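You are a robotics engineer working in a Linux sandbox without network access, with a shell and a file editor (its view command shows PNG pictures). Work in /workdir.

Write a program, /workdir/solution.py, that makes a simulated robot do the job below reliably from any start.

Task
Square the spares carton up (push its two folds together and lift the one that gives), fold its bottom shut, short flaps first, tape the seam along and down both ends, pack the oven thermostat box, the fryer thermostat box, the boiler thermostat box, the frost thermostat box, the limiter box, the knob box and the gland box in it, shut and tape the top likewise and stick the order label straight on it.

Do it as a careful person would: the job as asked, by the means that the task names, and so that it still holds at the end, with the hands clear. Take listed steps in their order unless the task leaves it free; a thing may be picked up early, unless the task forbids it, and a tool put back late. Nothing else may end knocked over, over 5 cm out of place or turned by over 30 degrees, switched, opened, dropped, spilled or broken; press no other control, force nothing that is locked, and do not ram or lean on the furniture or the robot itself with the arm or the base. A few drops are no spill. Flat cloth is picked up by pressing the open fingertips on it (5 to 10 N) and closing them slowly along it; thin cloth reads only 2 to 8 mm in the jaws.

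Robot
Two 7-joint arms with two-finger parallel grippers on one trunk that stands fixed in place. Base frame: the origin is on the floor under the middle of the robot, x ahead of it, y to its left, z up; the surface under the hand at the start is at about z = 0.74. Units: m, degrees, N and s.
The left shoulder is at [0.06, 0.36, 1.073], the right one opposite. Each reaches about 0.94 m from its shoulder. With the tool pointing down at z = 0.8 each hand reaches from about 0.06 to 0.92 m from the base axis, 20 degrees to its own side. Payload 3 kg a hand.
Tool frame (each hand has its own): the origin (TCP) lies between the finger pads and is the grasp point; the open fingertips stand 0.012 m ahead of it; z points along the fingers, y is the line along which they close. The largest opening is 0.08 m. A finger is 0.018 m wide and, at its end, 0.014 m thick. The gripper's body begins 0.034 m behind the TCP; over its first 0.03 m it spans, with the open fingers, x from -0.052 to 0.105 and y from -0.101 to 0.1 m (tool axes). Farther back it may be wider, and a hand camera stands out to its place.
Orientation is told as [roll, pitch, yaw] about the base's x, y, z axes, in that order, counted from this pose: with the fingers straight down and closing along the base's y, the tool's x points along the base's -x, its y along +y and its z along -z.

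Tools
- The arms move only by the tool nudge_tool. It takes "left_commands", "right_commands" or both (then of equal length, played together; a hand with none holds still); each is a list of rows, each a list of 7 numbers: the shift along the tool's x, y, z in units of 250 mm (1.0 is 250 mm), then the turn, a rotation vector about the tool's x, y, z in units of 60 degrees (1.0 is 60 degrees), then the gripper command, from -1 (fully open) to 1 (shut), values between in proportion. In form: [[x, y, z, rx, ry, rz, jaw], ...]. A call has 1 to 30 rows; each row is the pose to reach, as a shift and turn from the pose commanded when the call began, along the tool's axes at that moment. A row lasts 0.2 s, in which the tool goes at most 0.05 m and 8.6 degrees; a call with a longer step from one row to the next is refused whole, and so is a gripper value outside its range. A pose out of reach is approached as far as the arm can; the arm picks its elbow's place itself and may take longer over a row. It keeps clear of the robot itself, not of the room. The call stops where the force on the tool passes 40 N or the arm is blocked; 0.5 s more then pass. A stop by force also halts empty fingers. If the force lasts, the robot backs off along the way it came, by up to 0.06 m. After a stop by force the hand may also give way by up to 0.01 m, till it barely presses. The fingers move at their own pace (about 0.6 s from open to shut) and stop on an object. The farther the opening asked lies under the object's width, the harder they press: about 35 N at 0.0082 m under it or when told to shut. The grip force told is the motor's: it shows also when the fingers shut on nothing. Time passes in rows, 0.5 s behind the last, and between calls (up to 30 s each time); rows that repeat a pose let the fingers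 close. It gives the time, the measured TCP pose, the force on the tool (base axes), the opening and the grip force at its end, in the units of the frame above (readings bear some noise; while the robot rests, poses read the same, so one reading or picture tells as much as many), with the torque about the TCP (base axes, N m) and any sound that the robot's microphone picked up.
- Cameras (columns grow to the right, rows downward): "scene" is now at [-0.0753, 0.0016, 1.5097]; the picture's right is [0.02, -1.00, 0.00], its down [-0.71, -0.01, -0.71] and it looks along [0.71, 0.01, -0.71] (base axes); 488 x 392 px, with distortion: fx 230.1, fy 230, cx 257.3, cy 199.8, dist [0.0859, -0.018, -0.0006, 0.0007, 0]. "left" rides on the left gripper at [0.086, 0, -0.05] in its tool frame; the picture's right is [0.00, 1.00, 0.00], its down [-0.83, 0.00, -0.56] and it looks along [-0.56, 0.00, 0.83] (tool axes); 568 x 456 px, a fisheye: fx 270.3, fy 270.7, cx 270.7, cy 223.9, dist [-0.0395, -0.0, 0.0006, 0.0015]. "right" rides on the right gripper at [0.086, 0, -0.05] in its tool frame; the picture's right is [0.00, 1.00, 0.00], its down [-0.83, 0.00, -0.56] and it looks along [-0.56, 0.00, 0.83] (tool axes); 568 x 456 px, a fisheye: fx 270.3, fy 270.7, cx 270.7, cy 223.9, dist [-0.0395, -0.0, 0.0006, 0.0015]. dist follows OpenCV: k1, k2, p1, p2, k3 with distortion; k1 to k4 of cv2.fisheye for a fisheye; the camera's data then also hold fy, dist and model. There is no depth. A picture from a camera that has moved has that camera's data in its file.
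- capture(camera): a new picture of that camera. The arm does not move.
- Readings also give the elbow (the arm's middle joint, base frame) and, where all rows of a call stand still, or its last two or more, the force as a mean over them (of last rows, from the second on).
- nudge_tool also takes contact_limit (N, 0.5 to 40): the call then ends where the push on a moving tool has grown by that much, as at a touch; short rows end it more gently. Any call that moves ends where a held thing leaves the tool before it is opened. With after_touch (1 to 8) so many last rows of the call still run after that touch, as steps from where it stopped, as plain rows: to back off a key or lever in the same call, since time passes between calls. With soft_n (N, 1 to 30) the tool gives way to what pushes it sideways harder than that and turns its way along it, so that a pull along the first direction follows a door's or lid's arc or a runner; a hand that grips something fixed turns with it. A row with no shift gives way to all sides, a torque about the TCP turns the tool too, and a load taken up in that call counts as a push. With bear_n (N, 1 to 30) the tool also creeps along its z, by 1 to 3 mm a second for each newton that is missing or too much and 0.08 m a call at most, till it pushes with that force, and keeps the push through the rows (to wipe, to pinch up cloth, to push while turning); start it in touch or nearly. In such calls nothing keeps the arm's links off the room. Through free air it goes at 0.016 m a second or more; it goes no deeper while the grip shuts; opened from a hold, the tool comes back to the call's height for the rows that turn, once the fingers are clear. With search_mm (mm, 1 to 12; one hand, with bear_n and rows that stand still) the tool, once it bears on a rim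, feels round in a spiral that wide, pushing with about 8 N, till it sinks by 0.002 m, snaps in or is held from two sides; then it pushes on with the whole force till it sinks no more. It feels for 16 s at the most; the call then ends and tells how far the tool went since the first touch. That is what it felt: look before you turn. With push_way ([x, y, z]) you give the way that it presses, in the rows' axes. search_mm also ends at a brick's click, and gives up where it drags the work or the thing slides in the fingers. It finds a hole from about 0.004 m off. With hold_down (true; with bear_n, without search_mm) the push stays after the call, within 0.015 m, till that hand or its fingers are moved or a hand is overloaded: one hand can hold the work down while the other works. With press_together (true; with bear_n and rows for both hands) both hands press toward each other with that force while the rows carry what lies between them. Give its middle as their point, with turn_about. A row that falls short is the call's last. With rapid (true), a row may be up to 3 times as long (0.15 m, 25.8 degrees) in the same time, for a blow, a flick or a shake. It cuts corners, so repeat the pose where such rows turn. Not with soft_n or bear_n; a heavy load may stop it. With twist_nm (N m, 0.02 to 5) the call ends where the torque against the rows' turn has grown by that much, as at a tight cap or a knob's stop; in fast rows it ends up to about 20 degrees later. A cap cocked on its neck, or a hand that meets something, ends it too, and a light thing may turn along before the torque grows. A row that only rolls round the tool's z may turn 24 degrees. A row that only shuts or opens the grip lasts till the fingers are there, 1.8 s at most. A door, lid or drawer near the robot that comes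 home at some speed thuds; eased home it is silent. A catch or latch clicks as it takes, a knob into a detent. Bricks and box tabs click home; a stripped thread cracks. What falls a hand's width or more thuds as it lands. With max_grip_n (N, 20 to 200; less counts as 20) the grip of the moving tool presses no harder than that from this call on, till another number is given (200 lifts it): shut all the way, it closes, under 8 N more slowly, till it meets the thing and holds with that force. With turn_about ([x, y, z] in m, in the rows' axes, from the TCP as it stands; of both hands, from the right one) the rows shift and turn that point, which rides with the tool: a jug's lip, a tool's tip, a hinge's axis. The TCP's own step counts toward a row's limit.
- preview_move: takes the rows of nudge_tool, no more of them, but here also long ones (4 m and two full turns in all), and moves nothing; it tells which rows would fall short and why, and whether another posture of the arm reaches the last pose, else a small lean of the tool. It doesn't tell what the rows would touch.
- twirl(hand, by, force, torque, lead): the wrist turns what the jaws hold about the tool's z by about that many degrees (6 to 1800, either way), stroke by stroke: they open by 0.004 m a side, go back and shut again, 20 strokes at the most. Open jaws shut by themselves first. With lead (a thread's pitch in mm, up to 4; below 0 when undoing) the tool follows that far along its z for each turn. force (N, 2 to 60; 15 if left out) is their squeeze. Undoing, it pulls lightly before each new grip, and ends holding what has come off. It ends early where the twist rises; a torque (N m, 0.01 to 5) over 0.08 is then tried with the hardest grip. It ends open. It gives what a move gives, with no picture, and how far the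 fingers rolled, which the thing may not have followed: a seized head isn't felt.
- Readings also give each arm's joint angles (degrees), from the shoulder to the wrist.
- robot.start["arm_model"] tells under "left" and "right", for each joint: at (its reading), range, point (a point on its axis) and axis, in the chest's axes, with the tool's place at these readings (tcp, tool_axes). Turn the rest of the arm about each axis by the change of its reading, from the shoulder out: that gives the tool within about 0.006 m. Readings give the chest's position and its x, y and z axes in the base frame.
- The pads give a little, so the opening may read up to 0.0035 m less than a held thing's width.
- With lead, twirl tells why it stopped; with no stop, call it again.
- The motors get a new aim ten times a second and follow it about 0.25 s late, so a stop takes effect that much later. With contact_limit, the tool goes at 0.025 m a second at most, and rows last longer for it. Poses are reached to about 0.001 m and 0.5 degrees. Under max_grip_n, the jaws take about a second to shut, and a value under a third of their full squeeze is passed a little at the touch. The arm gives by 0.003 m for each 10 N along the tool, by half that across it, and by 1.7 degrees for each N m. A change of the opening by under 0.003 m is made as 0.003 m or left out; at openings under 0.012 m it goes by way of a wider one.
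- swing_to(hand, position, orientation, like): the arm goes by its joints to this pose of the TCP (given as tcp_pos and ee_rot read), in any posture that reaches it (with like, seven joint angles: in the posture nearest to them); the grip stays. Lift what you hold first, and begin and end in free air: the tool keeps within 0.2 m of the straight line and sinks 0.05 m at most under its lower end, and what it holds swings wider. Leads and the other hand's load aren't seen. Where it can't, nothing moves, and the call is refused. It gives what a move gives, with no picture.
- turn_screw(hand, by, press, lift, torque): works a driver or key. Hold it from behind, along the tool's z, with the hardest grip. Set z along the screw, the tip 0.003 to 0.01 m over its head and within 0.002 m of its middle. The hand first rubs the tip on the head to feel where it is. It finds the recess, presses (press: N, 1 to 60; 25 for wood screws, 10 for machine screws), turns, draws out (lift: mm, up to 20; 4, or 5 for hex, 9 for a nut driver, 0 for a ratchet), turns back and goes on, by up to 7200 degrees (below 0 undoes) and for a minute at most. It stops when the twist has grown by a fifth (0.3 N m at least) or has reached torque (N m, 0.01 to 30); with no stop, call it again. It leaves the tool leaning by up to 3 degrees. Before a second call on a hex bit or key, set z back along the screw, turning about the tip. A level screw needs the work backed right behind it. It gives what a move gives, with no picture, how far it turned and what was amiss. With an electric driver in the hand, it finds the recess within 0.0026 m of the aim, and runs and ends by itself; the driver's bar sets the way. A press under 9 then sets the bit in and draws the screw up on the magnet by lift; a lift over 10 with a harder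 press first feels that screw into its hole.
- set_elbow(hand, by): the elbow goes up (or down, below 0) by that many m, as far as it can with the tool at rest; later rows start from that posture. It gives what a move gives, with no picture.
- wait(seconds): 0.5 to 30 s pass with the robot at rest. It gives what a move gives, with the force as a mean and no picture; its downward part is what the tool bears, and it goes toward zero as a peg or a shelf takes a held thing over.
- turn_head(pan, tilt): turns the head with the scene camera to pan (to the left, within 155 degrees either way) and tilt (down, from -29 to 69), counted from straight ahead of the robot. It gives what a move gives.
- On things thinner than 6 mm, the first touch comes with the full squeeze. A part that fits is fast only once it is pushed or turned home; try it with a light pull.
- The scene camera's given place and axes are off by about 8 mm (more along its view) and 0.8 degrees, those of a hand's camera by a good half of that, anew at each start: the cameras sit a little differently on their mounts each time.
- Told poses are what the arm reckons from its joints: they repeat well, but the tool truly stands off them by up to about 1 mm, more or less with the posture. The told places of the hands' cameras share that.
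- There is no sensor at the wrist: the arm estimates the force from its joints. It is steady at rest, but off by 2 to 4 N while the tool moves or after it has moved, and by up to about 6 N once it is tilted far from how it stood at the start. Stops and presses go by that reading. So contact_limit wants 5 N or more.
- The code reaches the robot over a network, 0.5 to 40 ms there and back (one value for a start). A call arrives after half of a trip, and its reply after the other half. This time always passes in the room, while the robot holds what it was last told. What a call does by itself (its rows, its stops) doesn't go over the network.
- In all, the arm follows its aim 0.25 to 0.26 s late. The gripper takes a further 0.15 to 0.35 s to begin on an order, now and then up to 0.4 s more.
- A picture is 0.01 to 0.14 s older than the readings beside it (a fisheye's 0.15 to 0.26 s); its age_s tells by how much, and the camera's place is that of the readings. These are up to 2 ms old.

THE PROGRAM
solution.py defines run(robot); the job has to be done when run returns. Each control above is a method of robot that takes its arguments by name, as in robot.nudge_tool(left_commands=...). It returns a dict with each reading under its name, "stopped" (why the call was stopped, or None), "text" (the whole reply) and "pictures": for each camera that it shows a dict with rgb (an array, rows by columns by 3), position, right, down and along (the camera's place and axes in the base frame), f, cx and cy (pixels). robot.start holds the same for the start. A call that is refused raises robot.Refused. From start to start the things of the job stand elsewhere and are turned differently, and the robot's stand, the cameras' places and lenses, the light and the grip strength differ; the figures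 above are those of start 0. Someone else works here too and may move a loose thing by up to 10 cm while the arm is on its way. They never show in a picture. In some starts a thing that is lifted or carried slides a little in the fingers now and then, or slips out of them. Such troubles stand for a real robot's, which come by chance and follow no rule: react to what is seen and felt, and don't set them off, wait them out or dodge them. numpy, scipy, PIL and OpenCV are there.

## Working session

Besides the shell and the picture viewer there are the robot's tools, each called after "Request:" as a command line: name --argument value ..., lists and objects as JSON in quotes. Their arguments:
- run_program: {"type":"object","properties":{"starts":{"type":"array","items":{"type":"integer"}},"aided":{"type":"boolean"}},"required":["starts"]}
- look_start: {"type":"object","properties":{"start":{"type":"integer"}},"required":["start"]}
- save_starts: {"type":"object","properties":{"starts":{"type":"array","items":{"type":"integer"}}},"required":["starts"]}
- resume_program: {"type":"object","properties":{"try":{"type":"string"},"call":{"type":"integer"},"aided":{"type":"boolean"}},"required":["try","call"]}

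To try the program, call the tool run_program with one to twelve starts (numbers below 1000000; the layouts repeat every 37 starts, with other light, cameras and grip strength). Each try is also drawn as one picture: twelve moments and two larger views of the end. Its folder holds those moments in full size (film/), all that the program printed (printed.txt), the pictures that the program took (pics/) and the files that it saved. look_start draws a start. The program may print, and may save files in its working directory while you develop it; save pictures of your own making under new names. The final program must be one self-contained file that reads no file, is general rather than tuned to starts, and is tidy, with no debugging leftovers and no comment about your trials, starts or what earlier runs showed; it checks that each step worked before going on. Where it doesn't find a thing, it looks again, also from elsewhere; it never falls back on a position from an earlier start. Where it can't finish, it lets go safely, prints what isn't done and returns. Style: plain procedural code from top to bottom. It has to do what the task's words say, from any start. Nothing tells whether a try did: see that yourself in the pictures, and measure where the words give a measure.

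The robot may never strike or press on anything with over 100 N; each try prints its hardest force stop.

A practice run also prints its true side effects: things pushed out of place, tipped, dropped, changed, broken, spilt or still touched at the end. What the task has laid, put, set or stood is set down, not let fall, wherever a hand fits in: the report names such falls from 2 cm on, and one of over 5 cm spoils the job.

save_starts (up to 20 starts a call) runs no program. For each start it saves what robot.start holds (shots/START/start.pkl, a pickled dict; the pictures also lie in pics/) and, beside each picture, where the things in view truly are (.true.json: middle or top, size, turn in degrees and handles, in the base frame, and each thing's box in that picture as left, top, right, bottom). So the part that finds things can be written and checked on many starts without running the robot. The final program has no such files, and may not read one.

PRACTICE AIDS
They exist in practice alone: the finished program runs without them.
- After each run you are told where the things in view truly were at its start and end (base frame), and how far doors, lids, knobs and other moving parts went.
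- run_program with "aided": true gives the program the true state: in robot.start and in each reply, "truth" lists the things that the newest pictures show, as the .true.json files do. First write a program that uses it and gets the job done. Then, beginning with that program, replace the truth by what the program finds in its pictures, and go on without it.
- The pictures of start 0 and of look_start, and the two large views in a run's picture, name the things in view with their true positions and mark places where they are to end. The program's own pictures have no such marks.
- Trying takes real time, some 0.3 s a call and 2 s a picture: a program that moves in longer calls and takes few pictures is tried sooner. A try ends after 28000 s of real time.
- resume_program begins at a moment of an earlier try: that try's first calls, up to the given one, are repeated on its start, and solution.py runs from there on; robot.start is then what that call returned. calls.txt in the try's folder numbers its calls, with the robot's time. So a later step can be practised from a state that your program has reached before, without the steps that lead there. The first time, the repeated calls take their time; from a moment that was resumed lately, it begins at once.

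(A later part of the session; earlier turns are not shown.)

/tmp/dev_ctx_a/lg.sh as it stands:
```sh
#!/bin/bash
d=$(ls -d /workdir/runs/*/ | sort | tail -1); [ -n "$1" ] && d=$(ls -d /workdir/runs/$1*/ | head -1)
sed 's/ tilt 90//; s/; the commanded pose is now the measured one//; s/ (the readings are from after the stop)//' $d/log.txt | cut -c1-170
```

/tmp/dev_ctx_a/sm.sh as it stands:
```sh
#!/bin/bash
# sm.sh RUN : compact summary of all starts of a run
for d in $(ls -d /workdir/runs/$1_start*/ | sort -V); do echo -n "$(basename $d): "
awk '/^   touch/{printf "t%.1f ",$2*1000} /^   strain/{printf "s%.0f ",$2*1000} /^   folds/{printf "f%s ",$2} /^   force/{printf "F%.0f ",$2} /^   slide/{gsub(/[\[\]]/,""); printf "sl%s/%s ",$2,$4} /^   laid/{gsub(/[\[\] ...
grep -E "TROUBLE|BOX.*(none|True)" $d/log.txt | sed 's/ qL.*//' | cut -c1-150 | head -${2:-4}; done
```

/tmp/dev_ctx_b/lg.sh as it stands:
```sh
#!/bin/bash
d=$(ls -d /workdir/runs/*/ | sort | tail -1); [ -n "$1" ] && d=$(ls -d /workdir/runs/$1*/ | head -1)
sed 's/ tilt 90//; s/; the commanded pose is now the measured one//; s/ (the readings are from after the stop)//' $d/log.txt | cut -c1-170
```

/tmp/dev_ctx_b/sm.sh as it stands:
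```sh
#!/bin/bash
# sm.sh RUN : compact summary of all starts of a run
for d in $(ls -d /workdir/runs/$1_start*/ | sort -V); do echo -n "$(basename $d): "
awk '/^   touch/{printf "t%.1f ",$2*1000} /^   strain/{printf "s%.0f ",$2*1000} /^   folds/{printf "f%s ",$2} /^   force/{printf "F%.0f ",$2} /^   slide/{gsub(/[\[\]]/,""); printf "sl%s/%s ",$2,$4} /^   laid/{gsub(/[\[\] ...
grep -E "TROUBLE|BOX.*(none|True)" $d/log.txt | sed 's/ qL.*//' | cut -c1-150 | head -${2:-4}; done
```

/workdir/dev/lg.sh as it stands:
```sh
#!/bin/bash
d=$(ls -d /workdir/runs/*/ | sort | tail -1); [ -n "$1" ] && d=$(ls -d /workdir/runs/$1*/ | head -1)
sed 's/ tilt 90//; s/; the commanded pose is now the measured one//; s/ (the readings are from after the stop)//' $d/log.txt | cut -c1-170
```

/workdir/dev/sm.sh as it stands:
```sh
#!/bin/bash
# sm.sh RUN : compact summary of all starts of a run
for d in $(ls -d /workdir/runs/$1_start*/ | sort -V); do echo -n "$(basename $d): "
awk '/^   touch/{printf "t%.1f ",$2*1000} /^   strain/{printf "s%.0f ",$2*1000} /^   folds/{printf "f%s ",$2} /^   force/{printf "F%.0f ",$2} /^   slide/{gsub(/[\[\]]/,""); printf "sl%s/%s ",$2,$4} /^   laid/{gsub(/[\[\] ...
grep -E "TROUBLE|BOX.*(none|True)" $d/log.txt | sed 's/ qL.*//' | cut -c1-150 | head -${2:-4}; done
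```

```bash
cd /workdir/dev; ./sm.sh 124 | tail -40; ./lg.sh 124_start328 | tail -120
```

```text
124_start323: c0.95 f0.57 t6.1 s7 F20 sl2/0.76 F20 sl2/0.74 laid-1,-5,-0.5  [3 -48 845] 0.0 0 troubles 0 t 992 calls 512
124_start324: c0.99 f0.61 t6.7 s8 aside0.01 F25 sl1/0.86 F25 sl2/0.8 laid-2,0,0.0  [-1 -43 845] 1.0 0 troubles 0 t 1095 calls 562
124_start325: c0.97 f0.6 t7.4 s8 F31 sl2/0.71 F31 sl1/0.73 laid1,0,-1.0  [1 -42 845] 0.0 0 troubles 0 t 1064 calls 544
124_start326: c0.97 f0.61 t7.4 s8 F32 sl1/0.77 F32 sl0/0.75 laid-2,-2,-0.3  [1 -43 845] 1.0 0 troubles 0 t 1044 calls 538
124_start327: c0.97 f0.51 t7.0 s8 aside0.01 F25 sl2/0.67 F26 sl1/0.71 laid-2,-2,0.1  [-2 -45 845] 1.0 0 troubles 0 t 996 calls 524
124_start328: c0.92 f0.58 t6.8 s8 aside0.01 F22 sl1/0.79 F22 sl3/0.77 F22 sl1/0.73 laid2,3,-0.7  [1 -39 845] -1.0 0 troubles 1 t 1181 calls 612
   TROUBLE call 207 t 393 ['tape_seam:1766']
124_start329: c0.96 f0.56 t6.9 s9 aside0.01 F30 sl1/0.77 F30 sl1/0.75 laid-1,1,-0.3  [-0 -41 845] 2.0 0 troubles 0 t 1105 calls 583
124_start330: c0.99 f0.57 t6.8 s8 aside0.01 F30 aside0.04 F30 aside0.01 F30 sl-0/0.8 F29 sl0/0.78 laid-1,-2,0.3  [1 -44 845] 1.0 0 troubles 2 t 1295 calls 691
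   TROUBLE call 162 t 305 ['take_gun:1486', 'go:166']
   TROUBLE call 185 t 340 ['tape_seam:1766', 'tape:1537', 'go:166']
124_start331: c0.98 f0.59 t7.0 s9 F28 F28 sl3/0.79 F28 sl2/0.77 laid-2,1,0.5  [-0 -42 845] 2.0 0 troubles 2 t 1203 calls 616
   TROUBLE call 197 t 383 ['take_gun:1486', 'go:166']
   TROUBLE call 250 t 487 ['put_gun_back:1509', 'lay_gun_down:1495', 'go:166']
124_start332: c0.97 f0.61 t7.4 s8 F30 sl2/0.79 F29 sl1/0.79 laid-3,0,1.0  [-4 -41 845] 1.0 0 troubles 0 t 966 calls 505
124_start333: c1.0 f0.67 t6.8 s8 F40 sl-0/0.47 F40 sl-1/0.67 laid-2,-1,-0.3  [-1 -44 845] 0.0 0 troubles 0 t 992 calls 508
124_start334: c1.0 f0.61 t8.1 s9 F28 sl3/0.82 F28 sl-1/0.73 laid-2,2,1.0  [-2 -41 845] 2.0 0 troubles 0 t 1057 calls 534
   [-134.  -53.] [40.  0.] 0.0222 [ 0.9 -0.2  0.3] snap | 16 -12 16 152 118 54 -4
   [-184.  -53.] [40.  0.] 0.0222 [ 0.4 -0.2  0.5]  | 20 -20 18 159 123 53 -4
   [-169.   30.] [8. 0.] 0.022 [ 0.3  0.1 -0. ]  | 15 -11 10 135 90 59 52
   taped F [-2 -2 -0] [-1 2 -4] lag [-1 -0 -0] [-1 -0 0] th=90 lbf=90 rbf=90 fbf=90 bbf=90 [650 -8 921] 2.0
   whole True
   gun back [-42 17 -1] -10.0 1 0.022
   gun [615 -351] -10.2 1.00 None
   label [601 -522] 5.7 1.00 err [-0 -0] -0.3
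   carton [15 2] 1.3 sk-1 1.00 err [-1 -0] -0.7
   seam (-0.11, 0) 1.0 0.80/0.54 0.78/0.51
   seam (0.124, -0.012) 1.0 0.81/0.64
   seam (-0.124, -0.012) 1.0 0.88/0.60
== 4 turn the carton over call 295 t 555
   carton [14 2] 1.2 sk-1 1.00 err [-1 0] -0.8
   flipped F [-3 -3 0] [-0 1 -1] lag [0 0 -1] [0 -0 0] th=90 ltf=0 rtf=-0 ftf=0 btf=1 [637 -97 792] 180.0
   carton [2 0] -0.6 sk-1 1.00 err [0 0] -0.6
   carton [2 0] -1.0 sk-1 1.00 err [-1 -1] -0.0
   turned F [-4 -3 1] [0 2 1] lag [-1 -0 -1] [-1 1 -0] th=90 ltf=0 rtf=-0 ftf=-9 btf=-8 [717 -10 792] -90.0
   carton [-5 -0] 90.3 sk1 0.87 err [0 -0] 0.3
   splayed [-8, -9]
== 5 pack the boxes call 332 t 636
   carton [-5 0] 89.9 sk1 0.91 err [0 0] -0.1
   settle left (array([-35.,  -4.,  38., 112.,   3.,  71.,   2.]), array([  4.,  -3.,  -0., 112.,   0.,  71.,   4.])) [-1 1 -0]
   gripped oven thermostat 0.0508 656.2
   carton [-2 -0] 89.8 sk2 0.88 err [3 0] -0.2
   set 0.0508 0.0015 False
   gripped fryer thermostat 0.0508 684.3
   carton [-2 -2] 90.5 sk2 0.88 err [3 0] -0.5
   settle left (array([  16.,   36.,   32.,   81.,  -38.,   92., -126.]), array([  28.,   33.,   14.,   82.,  -30.,   88., -131.])) [-0 -0 -0]
   set 0.0508 -0.0013 False
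   gripped boiler thermostat 0.0508 714.4
   carton [-2 -2] 90.4 sk2 0.88 err [3 0] -0.6
   settle left (array([35., 32., -5., 84.,  3., 65., 30.]), array([20., 33., 15., 84., -9., 65., 37.])) [-0 -0 0]
   set 0.0508 -0.0009 False
   gripped frost thermostat 0.0509 743.7
   carton [-2 -3] 90.5 sk2 0.91 err [3 1] -0.5
   settle left (array([   1.,   28.,   39.,   97.,  -20.,   62., -133.]), array([  19.,   24.,   18.,   97.,   -8.,   60., -140.])) [-0 -1 0]
   set 0.0509 -0.0013 False
   ove[43 67 767]89/0 fry[-42 68 767]90/0 boi[42 -15 766]91/5 fro[-40 -16 766]91/4
   gripped limiter 0.045 773.8
   carton [-2 -3] 90.3 sk2 0.88 err [3 1] -0.7
   settle left (array([ 34.,  42.,   4.,  67., -26.,  91.,  42.]), array([ 22.,  45.,  24.,  65., -38.,  95.,  47.])) [-0 -1 0]
   set 0.0449 -0.0018 False
   settle left (array([-26.,  46.,  40.,  71., -28.,  73., -76.]), array([ -0.,  39.,   0.,  72.,   0.,  69., -90.])) [1 0 -1]
   gripped knob 0.0466 804.5
   carton [-2 -3] 90.1 sk2 0.88 err [3 1] -0.9
   set 0.0466 -0.0009 False
   gripped gland 0.0447 832.6
   carton [-2 -3] 90.0 sk2 0.90 err [3 1] -1.0
   set 0.0447 -0.0007 False
   ove[43 67 767]89/0 fry[-42 68 767]90/0 boi[42 -15 765]91/4 fro[-41 -16 766]91/4 lim[35 58 805]92/0 kno[-30 -16 807]90/4 gla[35 -17 801]90/4
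== 6 fold the top shut call 458 t 848
   carton [-5 -2] 90.3 sk1 0.92 err [0 1] -0.7
   shorts [0.05 0.11]
   flaps [-7. -9.] {'rtf': -2, 'ltf': 0, 'ftf': -9, 'btf': -7}
   carton [13 -1] 90.0 sk1 0.92 err [-0 -0] 0.0
   shorts [0.91 1.77]
   flaps [41. -8.] {'rtf': 87, 'ltf': 87, 'btf': 42, 'ftf': -9}
   carton [12 -1] 89.8 sk1 0.92 err [-0 1] -0.2
   shorts [0.93 1.85]
   flaps [34. 43.] {'rtf': 87, 'ltf': 87, 'btf': 34, 'ftf': 43}
== 7 tape the top call 481 t 910
   carton [12 -2] 89.9 sk1 0.95 err [-0 0] -0.1
   turned F [-4 -4 3] [-0 2 0] lag [0 0 0] [0 -0 0] th=90 ltf=87 rtf=87 ftf=43 btf=35 [636 77 792] 0.0
   carton [1 0] -0.7 sk-1 1.00 err [-0 0] -0.7
   gun [614 -351] -10.2 1.00 err [1 -1] -0.2
   label [600 -522] 5.7 1.00 err [-1 0] -0.3
   aside 0.0
   gun gripped [-41 17 -0] -10.0 0 0.022
   force 22.3
   settle right (array([ 6., 51., 14., 61., 67., 64., 72.]), array([16., 51., -4., 60., 80., 71., 71.])) [-0 -0 0]
   [154. -52.] [3. 0.] 0.022 [-0.2  0.2  0.3]  | 14 57 0 60 79 68 64
   slide [1 2] 0.73
   gun start [-41 17 -1] -17.0 89 0.022
   [154. -52.] [3. 0.] 0.022 [-0.2  0.2 -0.2]  | 14 57 0 60 79 68 64
   [119. -52.] [3. 0.] 0.0228 [-1.3  0.7 -0.5] rip | 14 48 2 75 81 65 57
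   [107.  -8.] [3. 0.] 0.0239 [-1.   0.8 -0.5] snap, rip, rip | 14 42 2 79 81 65 59
   [112.   7.] [10.  0.] 0.0225 [-1.   0.5 -1.8] rip | 16 37 0 86 84 63 51
   [110.   7.] [10.  0.] 0.0226 [-1.1  0.9 -4.6]  | 16 36 0 86 84 63 50
   [54.  7.] [10.  0.] 0.0281 [ 0.7 -0.1 -4.8]  | 16 27 2 100 87 61 45
   [-116.    7.] [10.  0.] 0.0277 [ 0.7  0.3 -5.4] rip, rip, rip | 18 4 7 133 98 56 34
   [-150.    1.] [96.  0.] 0.0221 [0.8 0.7 0.3] rip | 24 23 13 163 146 94 -103
   [-150.   -6.] [96.  0.] 0.0221 [0.  0.5 0.4]  | 24 26 13 162 145 95 -104
   [-145.   -6.] [96.  0.] 0.0221 [0.7 0.5 0.2]  | 24 26 12 162 145 95 -104
   [-144.   -6.] [96.  0.] 0.0221 [ 1.9  0.4 -0.2] rip | 24 25 12 162 144 94 -104
   [-144.  -35.] [96.  0.] 0.022 [2.  0.4 0.2] rip | 26 32 10 159 143 98 -107
   [-144.  -49.] [96.  0.] 0.022 [ 2.  -0.  -0.1] rip | 26 36 9 157 142 99 -108
   [-145.  -51.] [62.  0.] 0.0221 [ 0.3  0.7 -0.2] snap, rip | 21 5 17 161 144 69 -57
   [-145.  -52.] [48.  0.] 0.0221 [0.4 0.1 0. ]  | 20 0 16 157 135 60 -34
   [-145.  -52.] [44.  0.] 0.0221 [ 1.   0.6 -0.3]  | 19 0 16 155 132 59 -27
   [-145.  -53.] [40.  0.] 0.0221 [0.3 0.2 0.4]  | 19 0 15 154 129 58 -21
   [-145.  -53.] [37.  0.] 0.0221 [ 0.6  0.3 -0.3]  | 19 0 15 152 126 56 -16
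   [-143.  -54.] [35.  0.] 0.0222 [ 2.8 -0.2 -1.7]  | 18 0 15 151 124 56 -12
   [-140.  -55.] [33.  0.] 0.0229 [ 4.1 -0.8 -2.5]  | 18 1 14 150 122 56 -8
   [-136.  -55.] [33.  0.] 0.0238 [ 4.7 -1.3 -3.4]  | 18 2 14 149 121 56 -8
   [-184.  -55.] [33.  0.] 0.0232 [ 1.1  0.1 -0.1]  | 20 -4 16 156 128 56 -11
   [-169.   30.] [8. 0.] 0.022 [ 0.7 -0.2 -0.3]  | 16 -5 12 140 99 56 39
   taped F [-3 0 1] [-2 3 -4] lag [-0 -1 0] [-0 -0 -0] th=90 ltf=90 ftf=90 btf=90 [636 78 792] 0.0
   whole True
   gun back [-47 17 -1] -10.0 1 0.022
   gun [619 -352] -10.0 1.00 err [1 -1] 0.0
   label [601 -522] 5.7 1.00 err [-0 0] -0.3
   carton [1 1] -0.8 sk-2 1.00 err [-1 -0] -0.8
   seam (-0.11, 0) 1.0 0.83/0.55 0.81/0.53
   seam (0.124, -0.012) 1.0 0.86/0.63
   seam (-0.124, -0.012) 1.0 0.87/0.60
== 8 stick the label on call 560 t 1058
   carton [1 0] -0.5 sk-2 1.00 err [-0 -1] -0.5
   carton [0 1] -0.7 sk-1 1.00 err [-1 0] -0.7
   label [601 -522] 5.9 0.97 err [0 -0] -0.1
   pinch 75
   label [640 -44] -3.1 0.87 err [2 -1] -2.1
   laid [2 3 -845] -0.7
   carton [1 1] -0.7 sk-1 1.00 err [-0 -0] -0.7
   label [637 -48] -0.9 1.00 err [0 -0] 0.1
   carton [1 0] -0.8 sk-2 1.00 err [-0 -1] -0.8
   label [638 -48] -1.0 1.00 err [1 -0] 0.0
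The label lies 0.2 degrees off the seam.
   FINAL label [1 -39 845] -1.0 0 troubles 1 t 1181 calls 612
The carton is packed, taped and labelled.
```

```bash
cd /workdir/dev; ./lg.sh 124_start328 | sed -n 1,75p; grep -n "not cut" *.py
```

```text
== 0 find the things call 0 t 0
   settle left (array([   2.,   31.,   42.,   86.,  -22.,   71., -133.]), array([  35.,   25.,    0.,   88.,    0.,   68., -145.])) [-0 0 0]
   settle right False [-0 2 -1]
   cameras 0.92 [-2 4 6 -10 -8 10] [-0 9 7 -3 1 -3] [5 -4 16 -3 10 -6]
   flat [585 -80] -94.5 err [-1 -0] -0.5
   corner [455 540 0]
   gun [605 -360] -9.4 1.00 err [-0 -1] -0.4
   label [600 -522] 5.8 1.00 err [-1 -0] -0.2
== 1 square the carton up call 33 t 54
   move frost thermostat (('left', -90, 0, 0, 0.018, 0), '[715 460 0]', 0)
   BOX frost thermostat 1.00 [564 206] err [3 1] -0 False 0 13
   gripped frost thermostat 0.0508 72.3
   move gland (('left', -90, 0, 0, 0.018, 0), '[515 360 0]', 0)
   gripped gland 0.0447 97.4
   move limiter (('left', -90, 0, 0, 0.018, 0), '[535 240 0]', 0)
   settle left False [-1 2 0]
   gripped limiter 0.0 120.4
The limiter box: the limiter box is not in the jaws
   move limiter (('left', -90, 0, 0, 0.018, 0), '[535 240 0]', 0)
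   gripped limiter 0.0448 141.0
   gun [606 -360] -9.3 1.00 err [0 -0] -0.3
   label [601 -522] 5.8 1.00 err [-0 0] -0.2
   folds 0.58 [0 3] -0.0
   touch 0.0068
   strain 0.0081
   elbow right None qL[  9  22  12 124  46  34 -113] qR[ -32  15  38 139  27  28 -104] [0 -0 0]
   elbow right None qL[  2  21  18 123  62  43 -125] qR[ -41  14  47 137  49  37 -122] [0 0 1]
   elbow right None qL[ -2  25  24 120  79  52 -137] qR[ -39  18  46 134  71  50 -138] [0 1 0]
   carton [-3 -0] 86.2 sk14 1.00 err [-0 -0] -0.8
== 2 fold the bottom shut call 119 t 216
   carton [-3 -0] 86.3 sk14 1.00 err [-0 -0] -0.7
   shorts [0.05 0.06]
   carton [-2 -0] 86.3 sk-0 1.00 err [-0 -1] -1.7
   shorts [0.04 0.04]
   flaps [1. 1.] {'lbf': 48, 'rbf': 49}
   carton [16 0] 85.2 sk-1 1.00 err [0 1] -1.8
   shorts [1.98 2.24]
   flaps [43.  2.] {'rbf': 84, 'lbf': 89}
   carton [4 0] 84.9 sk1 1.00 err [-0 -0] -0.1
   shorts [2.24 2.17]
   flaps [41. 45.] {'lbf': 87, 'rbf': 87}
== 3 tape the bottom call 148 t 283
   carton [5 1] 84.8 sk1 1.00 err [-0 0] -0.2
   turned F [-2 -4 2] [-1 1 1] lag [0 0 -0] [0 -1 -0] th=90 lbf=87 rbf=87 fbf=41 bbf=43 [635 -10 921] 0.0
   carton [-1 1] -0.1 sk-1 1.00 err [-1 1] -0.1
   gun [607 -359] -9.4 1.00 err [1 -1] 0.6
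   label [601 -522] 5.8 1.00 err [-0 0] -0.2
   aside 0.01
   gun gripped [-41 17 0] -10.0 0 0.022
   force 22.2
   settle right (array([ 4., 48., 18., 56., 61., 66., 81.]), array([16., 48., -4., 55., 77., 73., 79.])) [1 -1 1]
   [154. -52.] [3. 0.] 0.022 [-0.3  0.1  0.1]  | 14 51 0 60 76 70 71
   slide [1 2] 0.79
   gun start [-42 18 -0] -12.0 89 0.022
   [154. -52.] [3. 0.] 0.022 [-0.1 -0.1 -0. ]  | 14 51 0 60 76 70 71
   [119. -52.] [3. 0.] 0.0227 [-1.5  0.6 -1.1]  | 14 42 2 74 78 67 64
   [108.  -8.] [3. 0.] 0.0238 [-1.5  0.6 -1.1] rip, rip | 14 37 2 76 77 67 67
   [112.   7.] [10.  0.] 0.0225 [-0.6  0.4 -2.2] rip | 16 31 0 83 80 65 59
   [110.   7.] [10.  0.] 0.0226 [-0.9  0.8 -4.9]  | 16 31 0 84 80 64 58
   [54.  7.] [10.  0.] 0.028 [ 1.2 -0.1 -5. ]  | 16 21 1 98 83 62 54
   [-116.    7.] [10.  0.] 0.0276 [ 0.2  0.8 -5.2] rip, rip, rip | 19 -5 6 131 92 56 46
   [-150.    1.] [96.  0.] 0.0221 [0.6 0.1 0.6] rip | 18 0 25 170 152 83 -90
   [-150.   -6.] [96.  0.] 0.0221 [ 0.2  0.4 -0.4]  | 18 1 25 170 151 84 -92
   [-145.   -6.] [96.  0.] 0.0221 [1.  0.1 0.2]  | 17 2 24 170 151 84 -92
   [-144.   -6.] [96.  0.] 0.0221 [ 2.5  0.6 -0. ] rip | 17 2 24 170 150 84 -92
   [-144.  -35.] [96.  0.] 0.0221 [2.5 0.2 0.3] rip | 16 11 23 167 147 87 -98
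   [-144.  -49.] [96.  0.] 0.0221 [2.4 0.1 0.4] rip | 16 15 22 166 146 89 -100
   [-145.  -51.] [62.  0.] 0.0221 [ 0.9 -0.  -0.4]  | 18 -15 24 164 142 60 -41
   [-145.  -52.] [48.  0.] 0.0221 [0.4 0.2 0.1]  | 18 -16 20 159 131 54 -19
   [-145.  -52.] [44.  0.] 0.0221 [ 0.4  0.4 -0.1]  | 18 -16 19 157 127 53 -12
   [-145.  -53.] [40.  0.] 0.0221 [ 0.3 -0.5  0.1]  | 17 -15 18 155 123 53 -5
   [-145.  -53.] [37.  0.] 0.0221 [ 0.5  0.5 -0.3]  | 17 -14 18 153 120 53 0
   [-143.  -54.] [35.  0.] 0.0223 [ 2.9 -0.1 -1.3]  | 17 -14 17 152 117 53 3
   [-140.  -55.] [33.  0.] 0.0223 [ 4.6 -0.3 -1.8]  | 16 -13 17 151 115 53 6
   [-136.  -55.] [33.  0.] 0.0224 [ 3.8 -1.  -2.1]  | 16 -12 17 150 115 53 6
gun.py:254:    need('snap' in sounds or not whole, 'the tape was not cut')
sol_114.py:1348:    need('snap' in sounds or not whole, 'the tape was not cut')
```

```bash
cd /workdir/dev; cat gun.py
```

```text
# ---------------------------------------------------------------- the tape gun

ROLLER, ROLLER_R = A(-0.182, -0.035, 0), 0.0125  # the roller's middle, from the grip, and its radius
BRACE = rot(Y, -19)  # with the hand tilted so, the handle's tail rests under the wrist and the gun cannot tip
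TAIL = 0.052  # how far the roller goes down each end of the carton


def pried():
    """By how many degrees the gun's handle has levered the jaws apart."""
    return max(0, (opening('right') - 0.022) / 0.00033)


def holds_gun():
    return S.armed and 0.017 < opening('right') < 0.034


def gun_grip(z):
    return at(S.gun[0], z), upright(S.gun[1]) @ BRACE


def feeder():
    """The label feeder, and the label that stands out from it."""
    middle, heading = S.label
    return [Block(middle + 0.026 * way(heading), heading, (0.118, 0.12, 0.076)), Block(middle, heading, (0.114, 0.076, 0.076))]


def shut_carton():
    return Block(S.centre, S.yaw, (2 * (LONG + CARD), 2 * (WIDE + CARD), S.top + 0.06 - TABLE))


def handle_grasp(middle, yaw):
    """A pose in which the right hand gets at the handle of the fallen gun."""
    blocks = feeder() + [shut_carton(), Block(middle + 0.15 * way(yaw), yaw, (0.15, 0.1, 0.11))]
    for roll, along, (twist, lean) in product((0, 20, -20, 35, -35), (0.03, 0, -0.03), ((0, -19), (180, 25), (180, 45), (0, 10), (0, 35))):
        p, R = at(middle + along * way(yaw), max(middle[2], 0.77)), rot(way(yaw), roll) @ upright(yaw + twist) @ rot(Y, lean)
        points = np.vstack([hand_points(0.06) - back * Z for back in (0, 0.04, 0.08)]) @ R.T + p
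        route = p + 0.01 * X, p + 0.12 * Z, drawn_in('right', p - 0.08 * R[:, 2], 1.05) + 0.02 * X
        if clearance(points, blocks) > 0.002 and all(posture('right', q, R) is not None for q in route):
            print('   grasp', roll, along, twist, lean)  #DEV
            return p, R
    raise Trouble('the tape gun has fallen where the hand cannot get at it')


def push_carton_off():
    find_carton()
    (x, y, _), to, low = S.centre, S.spot[1] + 0.15, S.top - 0.015
    push = (y - 0.19, ABOVE), (y - 0.19, low), (to - WIDE - CARD, low), (to - 0.2, ABOVE)
    go(right=[touching(A(x, *place), leaning(Y, 55)) for place in push], jaws={'right': 0.06}, step=0.015)
    S.centre = A(x, max(y, to), 0)
    st('turned')  #DEV


def fetch_gun():
    """Make room and carry the fallen gun there; if it lies there already, tip it onto its next side."""
    if S.centre[1] < S.spot[1] + 0.13:
        push_carton_off()
    free = A(0.56, S.spot[1] - 0.12, 0)
    views = look_down('right', free + 0.15 * X)
    middle, yaw = find_on_right('tape gun', handle_in, views)
    middle, yaw = handle_in(look_down('right', middle, 0, 1.05) + views) or (middle, yaw)
    p, R = handle_grasp(middle, yaw)
    over('right', p - 0.08 * R[:, 2], R, 0.06, height=1.05)
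    go(right=(p - 0.08 * R[:, 2], R))
    go(right=(p, R), step=0.008, hold=1, options={'contact_limit': 12})
    grip('right', 0, 4, max_grip_n=200)
    print('   pinched', opening('right')); snap('gun pinched', 'scene')  #DEV
    need(0.017 < opening('right') < 0.042, 'the tape gun was not in the jaws')
    to, turned = at(free + rot(Z, -yaw) @ (p - middle), p[2]), rot(Z, -yaw) @ R
    if np.linalg.norm(at(middle, 0) - free) < 0.1 and abs(yaw) < 30:
        tip, height = (78, 0.832) if opening('right') < 0.027 else (50, 0.812)
        go(right=[(at(to, 0.8), turned), (at(to, height), rot(X, tip) @ turned)], step=0.01, turn=5, hold=1)
    else:
        go(right=[(p + 0.12 * Z, R), (A(p[0], to[1], p[2] + 0.12), R), (to + 0.12 * Z, turned)], step=0.02)
        go(right=(to + 0.004 * Z, turned), step=0.008, hold=1)
    snap('gun down', 'scene')  #DEV
    grip('right', 0.07)
    shift('right', -0.08 * S.aim['right'][1][:, 2], step=0.02)
    snap('gun left', 'scene')  #DEV
    S.gun = free + 0.045 * X, 0


def find_gun():
    """Where the gun lies; one that has fallen far off or on a wrong side is set right first."""
    for _ in range(6):
        place, yaw = S.gun
        views = look_down('right', place + 0.04 * way(yaw), yaw, 0.97)
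        with suppress(Trouble):
            S.gun, S.label = find_on_right('tape gun', gun_in, views), label_in(views) or S.label
            if np.linalg.norm(S.gun[0] - place) < 0.12:
                return S.gun
        need(S.home and S.top, 'the tape gun is not to be seen')
        fetch_gun()
    raise Trouble('the tape gun does not lie hub up')


def slide_gun(to, heading):
    """Shift the gun along the table by the top of its handle."""
    place, yaw = S.gun
    over('right', place, upright(yaw), 0.042, height=0.95)
    go(right=(at(place, 0.82), upright(yaw)), step=0.03)
    go(right=(at(place, 0.787), upright(yaw)), step=0.01, hold=1, options={'contact_limit': 12})
    grip('right', 0, max_grip_n=200)
    need(0.015 < opening('right') < 0.026, 'the tape gun was not in the jaws')
    go(right=(at(to, 0.787), upright(heading)), step=0.006, turn=3, hold=1)
    grip('right', 0.042)
    shift('right', 0.04 * Z)
    S.gun = to, heading


def clear_the_fold():
    """Slide the gun off if its roll lies where the right hand comes down on the flat carton's fold."""
    def room(place, yaw):
        gap, aside, _ = (place + rot(Z, yaw) @ HUB - at(S.flat, 0)) @ rot(Z, S.flat[2]) - A(LONG + WIDE, -0.018, 0)
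        return np.hypot(max(gap - 0.038, 0), max(abs(aside) - 0.036, 0)) - 0.053

    def free(place, yaw):
        rim = [HUB + 0.053 * way(angle) for angle in range(0, 360, 30)]
        rest = A((-0.11, 0.011, 0), (-0.11, -0.011, 0), (0, -0.044, 0), (0.1, -0.042, 0), (0.19, -0.046, 0))
        return clearance(at(place, 0.76) + np.vstack([rim, rest]) @ rot(Z, yaw).T, feeder() + [flat_block()]) > 0.004

    place, yaw = find_gun()
    if room(place, yaw) < 0.003:
        moves = sorted(product(np.arange(-0.1, 0.11, 0.02), np.arange(-0.06, 0.005, 0.01), (0, -10, -20, -30)),
                       key=lambda move: np.hypot(*move[:2]) - 0.001 * move[2])
        places = ((place + A(x, y, 0), yaw + turn) for x, y, turn in moves)
        to = next((to for to in places if room(*to) > 0.012 and free(*to)), None)
        print('   gun off', to and (mm(to[0] - place), to[1] - yaw))  #DEV
        need(to, 'the tape gun is in the way')
        S.home = S.home or S.gun
        slide_gun(*to)


def take_gun():
    """Pick the gun up, after sliding it aside if the palm would meet the label feeder."""
    place, yaw = find_gun()
    S.home = S.home or S.gun
    (p, R), leftward = gun_grip(0.769), way(yaw + 90)
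    aside = next((d for d in np.arange(0, 0.06, 0.01) if clearance(hand_points(0.06) @ R.T + p + d * leftward, feeder()) > 0.006), 0.06)
    print('   aside', aside)  #DEV
    if aside:
        slide_gun(place + aside * leftward, yaw)
    else:
        over('right', place, upright(yaw), 0.06, height=0.95)
    go(right=gun_grip(0.815), jaws={'right': 0.06})
    go(right=gun_grip(0.769), step=0.012, hold=1, options={'contact_limit': 12})
    grip('right', 0, 4, max_grip_n=200)
    S.armed = 0.017 < opening('right') < 0.026
    need(S.armed, 'the tape gun was not in the jaws')
    snap('gun gripped', 'scene'); print('   force', S.reply['right_finger_force'])  #DEV
    go(right=gun_grip(0.95), step=0.02)
    need(holds_gun(), 'the tape gun slipped out')


def lay_gun_down():
    p, R = S.aim['right']
    high = max(p[2], S.top + 0.25)
    go(right=[(at(p, high), R), (A(np.clip(p[0], 0.52, 0.7), min(p[1], S.centre[1] - 0.2), high), R)])
    settle('right')
    go(right=[gun_grip(1.02), gun_grip(0.85)])
    go(right=gun_grip(0.79), step=0.012)
    snap('gun back', 'scene')  #DEV
    p, R = gun_grip(0.7695)
    with suppress(Trouble):
        go(right=(p - 0.002 * way(S.gun[1]), R), step=0.005, hold=1)
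    grip('right', 0.06)
    S.armed = False
    shift('right', 0.06 * Z)


def put_gun_back():
    """Lay the gun down where it was picked up, and slide it to where it belongs."""
    if holds_gun():
        lay_gun_down()
    place, yaw = find_gun()
    if np.linalg.norm(place - S.home[0]) > 0.015 or abs(yaw - S.home[1]) > 10:
        slide_gun(*S.home)
    S.home = None


def tape():
    """Run the gun up the far end, along the seam and down the near end, and cut the tape there. Tells if the strip stayed whole."""
    centre, top, along = S.centre, S.top, way(near(S.yaw, 0, 180))
    end, leftward, roller = LONG + CARD, np.cross(Z, along), ROLLER.copy()
    wall, now = end + ROLLER_R, A(end + 0.03, 0.03, 3, 0)

    def gun(x, z, slope, sag):
        R = rot(leftward, -slope) @ np.column_stack([Z, along, leftward])
        return at(centre + x * along, top + z) - R @ roller, R @ BRACE @ rot(Z, -sag)

    def roll(*keys, step=0.005, sag=0.0):
        rows, S.heard = [], ''
        for key in np.column_stack([keys, np.full(len(keys), sag)]):
            count = max(np.linalg.norm(key[:2] - now[:2]) / step, abs(key[2:] - now[2:]).sum() / 5, 1)
            rows.extend(np.linspace(now, key, int(np.ceil(count)) + 1)[1:])
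            now[:] = key
        play({'right': [gun(*row) for row in rows + rows[-1:]]})
        print('  ', np.round(now[:2] * 1000), np.round(now[2:]), opening('right'), np.round(1000 * lag('right'), 1), S.heard[7:], '|', *np.round(S.reply['right_joint angles']).astype(int))  #DEV
        return S.heard

    p, R = gun(*now)
    go(right=[(at(S.aim['right'][0], 1.12), S.aim['right'][1]), (p - 0.16 * leftward + 0.03 * Z, R), (p, R)])
    settle('right', -4)
    roll((end + 0.03, -TAIL, 3), step=0.02)
    go(left=(at(centre + 0.08 * along + 0.3 * leftward, top + 0.13), leaning(-leftward, 88)), hold=1)
    slide = slide_in_jaws(look('left'))
    need(abs(slide) < 0.012, 'the tape gun has slid in the jaws')
    roller[0] += slide * (abs(slide) > 0.003)
    hold_shut()
    creep = np.interp(S.reply['right_finger_force'], (20, 38), (0.012, 0.002))  # a weak grip yields and has to be followed up
    for press in (0.018, 0.024, 0.03):
        roll((end + 0.03, now[1], 3), (end + 0.03, -TAIL, 3), step=0.02)
        roll((wall - press, -TAIL, 3), step=0.003)
        if 'rip' in roll((wall - press - creep, -0.008, 3)):
            break
    else:
        raise Trouble('the tape did not stick')
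    sounds = roll((wall - 0.02, 0.0145, 3), (end - 0.012, 0.007, 10))
    for _ in range(3):
        slack = 0.005 + lag('right')[2]
        if abs(slack) > 0.0015:
            roller[0] += slack
            sounds += roll((now[0] - 0.002, 0.007, 10))
    sounds += roll((end - 0.07, 0.007, 10))

    R = leaning(-leftward, 58)
    stand = touching(at(centre - 0.035 * along + 0.056 * leftward, top), R, -0.009)[0]
    shift('left', 0.04 * Z, step=0.01)
    go(left=[(at(centre - 0.115 * along + 0.17 * leftward, top + 0.1), S.aim['left'][1]), (stand + 0.05 * Z, R)], jaws={'left': 0.08})
    go(left=(stand - 0.013 * Z, R), step=0.008, hold=1)
    sounds += roll((0.008 - end, 0.007, 10), step=0.012)
    whole = 'rip' in S.heard

    clear = -wall - 0.013  # round the edge, on which the roller would catch
    sounds += roll((-end - 0.005, 0.0155, 10), (clear, 0.0135, 10), (clear, 0.0095, 50), (clear, 0.001, 96), step=0.01)
    sag = pried()
    roll((clear, -0.0065, 96), step=0.004, sag=sag)
    free, down = lag('right'), ''
    for touch in np.arange(-0.0085, 0.02, 0.0015) - wall:
        stuck = 'rip' in down
        down += roll((touch, -0.0065, 96), step=0.004, sag=sag)
        if stuck or (lag('right') - free) @ along > (0.001 if 'rip' in down else 0.002):
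            break
    down += roll((touch, -0.035, 96), sag=sag)
    whole &= 'rip' in down and 'snap' not in sounds + down
    sounds = roll((touch, 0.003 - TAIL, 96), sag=sag)
    sag = pried()
    sounds += roll((touch - 0.001, 0.001 - TAIL, 62), sag=sag)
    for slope, deeper in ((48, 0), (44, 0), (40, 0), (37, 0), (35, 0.002), (33, 0.005), (33, 0.009)):
        sounds += roll((touch - 0.001 + deeper, now[1] - 0.0006, slope), sag=sag)
        if slope <= 40 and sounds.rfind('snap') > sounds.rfind('rip'):
            break
    need('snap' in sounds or not whole, 'the tape was not cut')
    roll((-end - 0.06, now[1], slope), step=0.008, sag=sag)
    roll((-end - 0.045, 0.03, 8), step=0.02)
    shift('left', 0.05 * Z, step=0.01)
    st('taped', 'bt'[S.top < 0.9]); print('   whole', whole)  #DEV
    return whole
```

```bash
cd /workdir/dev; ./lg.sh 124_start328 | sed -n 75,122p; ls /workdir/runs/124_start328 /workdir/runs/124_start328/pics | head -80; cat steps.py | sed -n 1,200p
```

```text
   [-136.  -55.] [33.  0.] 0.0224 [ 3.8 -1.  -2.1]  | 16 -12 17 150 115 53 6
tape_seam: the tape was not cut
   TROUBLE call 207 t 393 ['tape_seam:1766'] qL[ 3 22 18 119 76 50 49] qR[ 16 -12 17 150 115 53  6]
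   gun back [-48 17 -1] -10.0 0 0.0222
   gun [614 -351] -10.1 1.00 err [1 -0] -0.1
   label [601 -522] 5.7 1.00 err [-0 0] -0.3
   carton [14 3] 1.3 sk-1 1.00 err [-1 -0] -0.7
   gun [614 -351] -10.1 1.00 err [2 -0] -0.1
   label [601 -522] 5.7 1.00 err [-0 -0] -0.3
   aside 0.0
   gun gripped [-40 17 -0] -10.0 0 0.022
   force 21.7
   settle right (array([ 8., 57., 13., 41., 62., 72., 85.]), array([15., 57., -4., 40., 75., 76., 84.])) [0 -0 0]
   [154. -52.] [3. 0.] 0.022 [-0.3  0.4  0.5]  | 13 58 1 48 74 72 76
   slide [3 2] 0.77
   gun start [-40 17 0] -14.0 89 0.022
   [154. -52.] [3. 0.] 0.022 [-0.2 -0.1 -0.2]  | 13 58 1 48 74 72 76
   [119. -52.] [3. 0.] 0.0228 [-1.3  0.7 -0.5] rip | 13 46 2 67 76 69 67
   [108.  -8.] [3. 0.] 0.024 [-1.3  0.9 -0. ] rip | 13 42 2 69 76 69 69
   [112.   7.] [10.  0.] 0.022 [ 0.6  0.2 -6.7] rip | 15 35 0 77 79 67 62
   [110.   7.] [10.  0.] 0.022 [ 0.2  0.1 -4.6]  | 15 34 0 78 79 67 62
   [54.  7.] [10.  0.] 0.022 [ 0.5  0.4 -4.8] rip, rip | 16 24 2 94 81 64 57
   [-116.    7.] [10.  0.] 0.022 [ 0.3  0.4 -4.6] rip, rip, rip | 18 -2 5 128 89 59 48
   [-150.    1.] [96.  0.] 0.022 [0.2 0.4 0.3]  | 18 0 21 169 146 83 -90
   [-150.   -6.] [96.  0.] 0.022 [-0.3  0.7 -0.5]  | 18 2 21 169 146 84 -91
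   [-145.   -6.] [96.  0.] 0.022 [ 0.   0.6 -0.2]  | 18 3 20 168 145 84 -91
   [-144.   -6.] [96.  0.] 0.022 [0.2 0.2 0.2]  | 17 3 20 168 145 84 -91
   [-142.   -6.] [96.  0.] 0.022 [-0.2 -0.2  0.4]  | 17 3 20 168 145 84 -92
   [-140.   -6.] [96.  0.] 0.022 [0.  0.3 0.4]  | 17 3 20 168 144 84 -91
   [-139.   -6.] [96.  0.] 0.022 [ 0.   0.7 -0.1]  | 17 3 20 168 144 84 -91
   [-138.   -6.] [96.  0.] 0.022 [-0.2  0.2  0. ]  | 17 4 20 167 144 84 -91
   [-136.   -6.] [96.  0.] 0.022 [-0.1  0.3  0.8]  | 17 4 20 167 144 84 -91
   [-134.   -6.] [96.  0.] 0.022 [ 0.7 -0.4  0.4]  | 17 4 20 167 144 83 -91
   [-133.   -6.] [96.  0.] 0.022 [2.1 0.  0.9] rip | 17 4 20 167 143 84 -91
   [-133.  -35.] [96.  0.] 0.022 [2.3 0.3 0.4] rip | 16 12 18 165 141 86 -96
   [-133.  -49.] [96.  0.] 0.022 [1.9 0.3 0.1] rip | 16 15 17 164 140 88 -98
   [-134.  -51.] [62.  0.] 0.0222 [-0.2  0.  -0.2]  | 18 -12 20 161 136 61 -39
   [-134.  -52.] [48.  0.] 0.0222 [ 0.7  0.7 -0.2]  | 17 -14 18 156 125 55 -16
   [-134.  -52.] [44.  0.] 0.0222 [0.  0.5 0.5]  | 17 -13 17 154 121 54 -10
   [-134.  -53.] [40.  0.] 0.0222 [ 0.9 -0.2  0.3] snap | 16 -12 16 152 118 54 -4
   [-184.  -53.] [40.  0.] 0.0222 [ 0.4 -0.2  0.5]  | 20 -20 18 159 123 53 -4
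   [-169.   30.] [8. 0.] 0.022 [ 0.3  0.1 -0. ]  | 15 -11 10 135 90 59 52
   taped F [-2 -2 -0] [-1 2 -4] lag [-1 -0 -0] [-1 -0 0] th=90 lbf=90 rbf=90 fbf=90 bbf=90 [650 -8 921] 2.0
   whole True
   gun back [-42 17 -1] -10.0 1 0.022
   gun [615 -351] -10.2 1.00 None
   label [601 -522] 5.7 1.00 err [-0 -0] -0.3
   carton [15 2] 1.3 sk-1 1.00 err [-1 -0] -0.7
/workdir/runs/124_start328:
calls.txt
film
film.png
log.pkl
log.txt
pics
printed.txt
solution.py
stages.pkl

/workdir/runs/124_start328/pics:
000_left.json
000_left.png
000_right.json
000_right.png
000_scene.json
000_scene.png
002_scene.json
002_scene.png
003_scene.json
003_scene.png
006_left.json
006_left.png
010_left.json
010_left.png
015_left.json
015_left.png
020_left.json
020_left.png
027_right.json
027_right.png
030_right.json
030_right.png
034_right.json
034_right.png
039_right.json
039_right.png
043_scene.json
043_scene.png
046_left.json
046_left.png
050_left.json
050_left.png
054_left.json
054_left.png
070_left.json
070_left.png
087_left.json
087_left.png
097_left.json
097_left.png
101_left.json
101_left.png
117_right.json
117_right.png
120_left.json
120_left.png
121_right.json
121_right.png
147_left.json
147_left.png
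148_right.json
148_right.png
150_left.json
150_left.png
151_right.json
151_right.png
157_left.json
157_left.png
158_right.json
158_right.png
169_left.json
169_left.png
170_right.json
170_right.png
180_left.json
180_left.png
181_right.json
181_right.png


# ---------------------------------------------------------------- the job, step by step

def find_flat_carton():
    park()
    flat = flat_carton_in(look('scene'))
    for hand in SIDE:
        if flat is None:
            flat = flat_carton_in(look_down(hand, A(0.6, 0.08 * SIDE[hand], 0)))
            park()
    need(flat is not None, 'the flat carton is not to be seen')
    return flat


def look_over():
    """Find everything, true the cameras up on the flat carton and choose the working spot."""
    flat = find_flat_carton()
    views = look('scene')
    for hand, side in SIDE.items():
        for x, y, turn, height in ((-0.05, 0.05, 0, 1.05), (0.03, 0.1, -90, 0.95), (0.04, 0.03, -180, 1.05), (-0.02, 0.27, 0, 1.12)):
            views += look_down(hand, at(flat, 0) + A(x, side * y, 0), side * turn, height)
        park()
    views = balance_colours(views, flat)
    S.flat = adjust_cameras(views, flat)
    chk_flat()  #DEV
    S.corner = table_corner(views)
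    print('   corner', mm(S.corner))  #DEV
    S.gun, S.label = find_on_right('tape gun', gun_in, views[-1:]), find_on_right('label', label_in, views[-1:])
    S.spot = A(0.635, max(-0.01, S.gun[0][1] + 0.31), 0)


def square_carton():
    if S.top is None:
        seen = find_flat_carton()
        if np.linalg.norm(seen[:2] - S.flat[:2]) > 0.004 or abs(seen[2] - S.flat[2]) > 1.5:
            S.flat = fit(look_down('left', at(seen, 0) - 0.05 * X, 0, 1.05), flat_carton, seen, A(0.02, 0.02, 5)).values
            chk_flat()  #DEV
        find_boxes(list(BOXES))
        clear_away()
        park()
        clear_the_fold()
        square_up()
        S.centre, S.yaw, S.top = S.spot, 90, BOTTOM_UP
    _, seen = find_carton(skew=15)
    need(abs(seen[3]) < 25 and abs(near(S.yaw, 90, 180) - 90) < 20, 'the carton is not square')


def fold_flaps():
    """Short flaps first; each long flap is then creased over them, and keeps them down."""
    if S.top == BOTTOM_UP and not short_flaps_down(find_carton(skew=15)[0]):
        crease_shorts()
    for _ in range(6):
        views, seen = bring_to(90)
        down = short_flaps_down(views)
        angles = [long_flap_angle(views, seen, far) for far in (False, True)]
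        chk_flaps(angles)  #DEV
        if min(angles) > 30 and down:
            return
        need(down or max(angles) < 25, 'a short flap is not under the long ones')
        crease_long(angles[0] > 30, 70 if down else 40 if S.top == BOTTOM_UP else 0)
    raise Trouble('the flaps do not stay folded')


def tape_seam():
    """A strip that broke or falls short is taped over."""
    if S.home:
        attempt(put_gun_back)
    for again in (False, True):
        bring_to(0)
        attempt(take_gun)
        whole = tape()
        attempt(put_gun_back)
        if seam_is_taped() and (again or (whole and end_is_taped(1) and end_is_taped(-1))):
            if again: end_is_taped(1); end_is_taped(-1)  #DEV
            return
    raise Trouble('the seam is not covered')


def turn_over():
    if S.top == BOTTOM_UP:
        bring_to(0)
        flip()
    bring_to(0)
    splay()
    views, seen = bring_to(90)
    print('   splayed', [round(long_flap_angle(views, seen, far)) for far in (False, True)])  #DEV
    need(all(long_flap_angle(views, seen, far) < 10 for far in (False, True)), 'a long flap hangs over the opening')


def pack_boxes():
    """The four thermostats go on the floor in two rows, the small boxes on top of them."""
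    bring_to(90)
    find_boxes(list(S.boxes))
    for name in [name for name in BOXES if name in S.boxes]:
        pack(name)


def put_label_on():
    label = label_on_carton()
    if not label:
        bring_to(0)
        take_label()
        attempt(lay_label)
        let_label_go()
        label = label_on_carton()
    need(label, 'the label is not on the carton')
    press_label(*label)
    label = label_on_carton()
    park()
    need(label, 'the label did not stay on the carton')
    print(f'The label lies {abs(near(label[1] - S.yaw, 0, 180)):.1f} degrees off the seam.')


def withdraw():
    """Set down what the hands hold, except for the tape gun, and take them away from whatever they touch."""
    S.armed = holds_gun()
    for hand in SIDE:
        with suppress(Trouble):
            if S.jaw[hand] == 0 and opening(hand) > 0.01 and not (hand == 'right' and S.armed):
                lower(hand, S.aim[hand][0][2] - TABLE)
                grip(hand, 0.08, max_grip_n=200)
            shift(hand, -0.03 * S.aim[hand][1][:, 2], step=0.01)
            go(**{hand: (at(S.aim[hand][0], max(S.aim[hand][0][2], 1.1)), S.aim[hand][1])}, step=0.02)
        with suppress(S.robot.Refused):
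            settle(hand)


def attempt(step, tries=3):
    """Run a step; when it fails, withdraw and begin it again."""
    for left in reversed(range(tries)):
        try:
            return step()
        except (Trouble, S.robot.Refused) as trouble:
            print(f'{step.__name__}: {trouble}')
            dev_trouble(trouble)  #DEV
            withdraw()
            need(left, str(trouble))


STEPS = (('find the things', look_over), ('square the carton up', square_carton), ('fold the bottom shut', fold_flaps),
         ('tape the bottom', tape_seam), ('turn the carton over', turn_over), ('pack the boxes', pack_boxes),
         ('fold the top shut', fold_flaps), ('tape the top', tape_seam), ('stick the label on', put_label_on))


def run(robot):
    begin(robot)
    for index, (_, step) in enumerate(STEPS):
        if not dev_stage(index): continue  #DEV
        try:
            attempt(step)
        except Trouble:
            if S.home:
                with suppress(Trouble):
                    attempt(put_gun_back)
            print('Not done: ' + '; '.join(what for what, _ in STEPS[index:]) + '.')
            return
    if UNTIL > 8: finale()  #DEV
    print('The carton is packed, taped and labelled.')
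```

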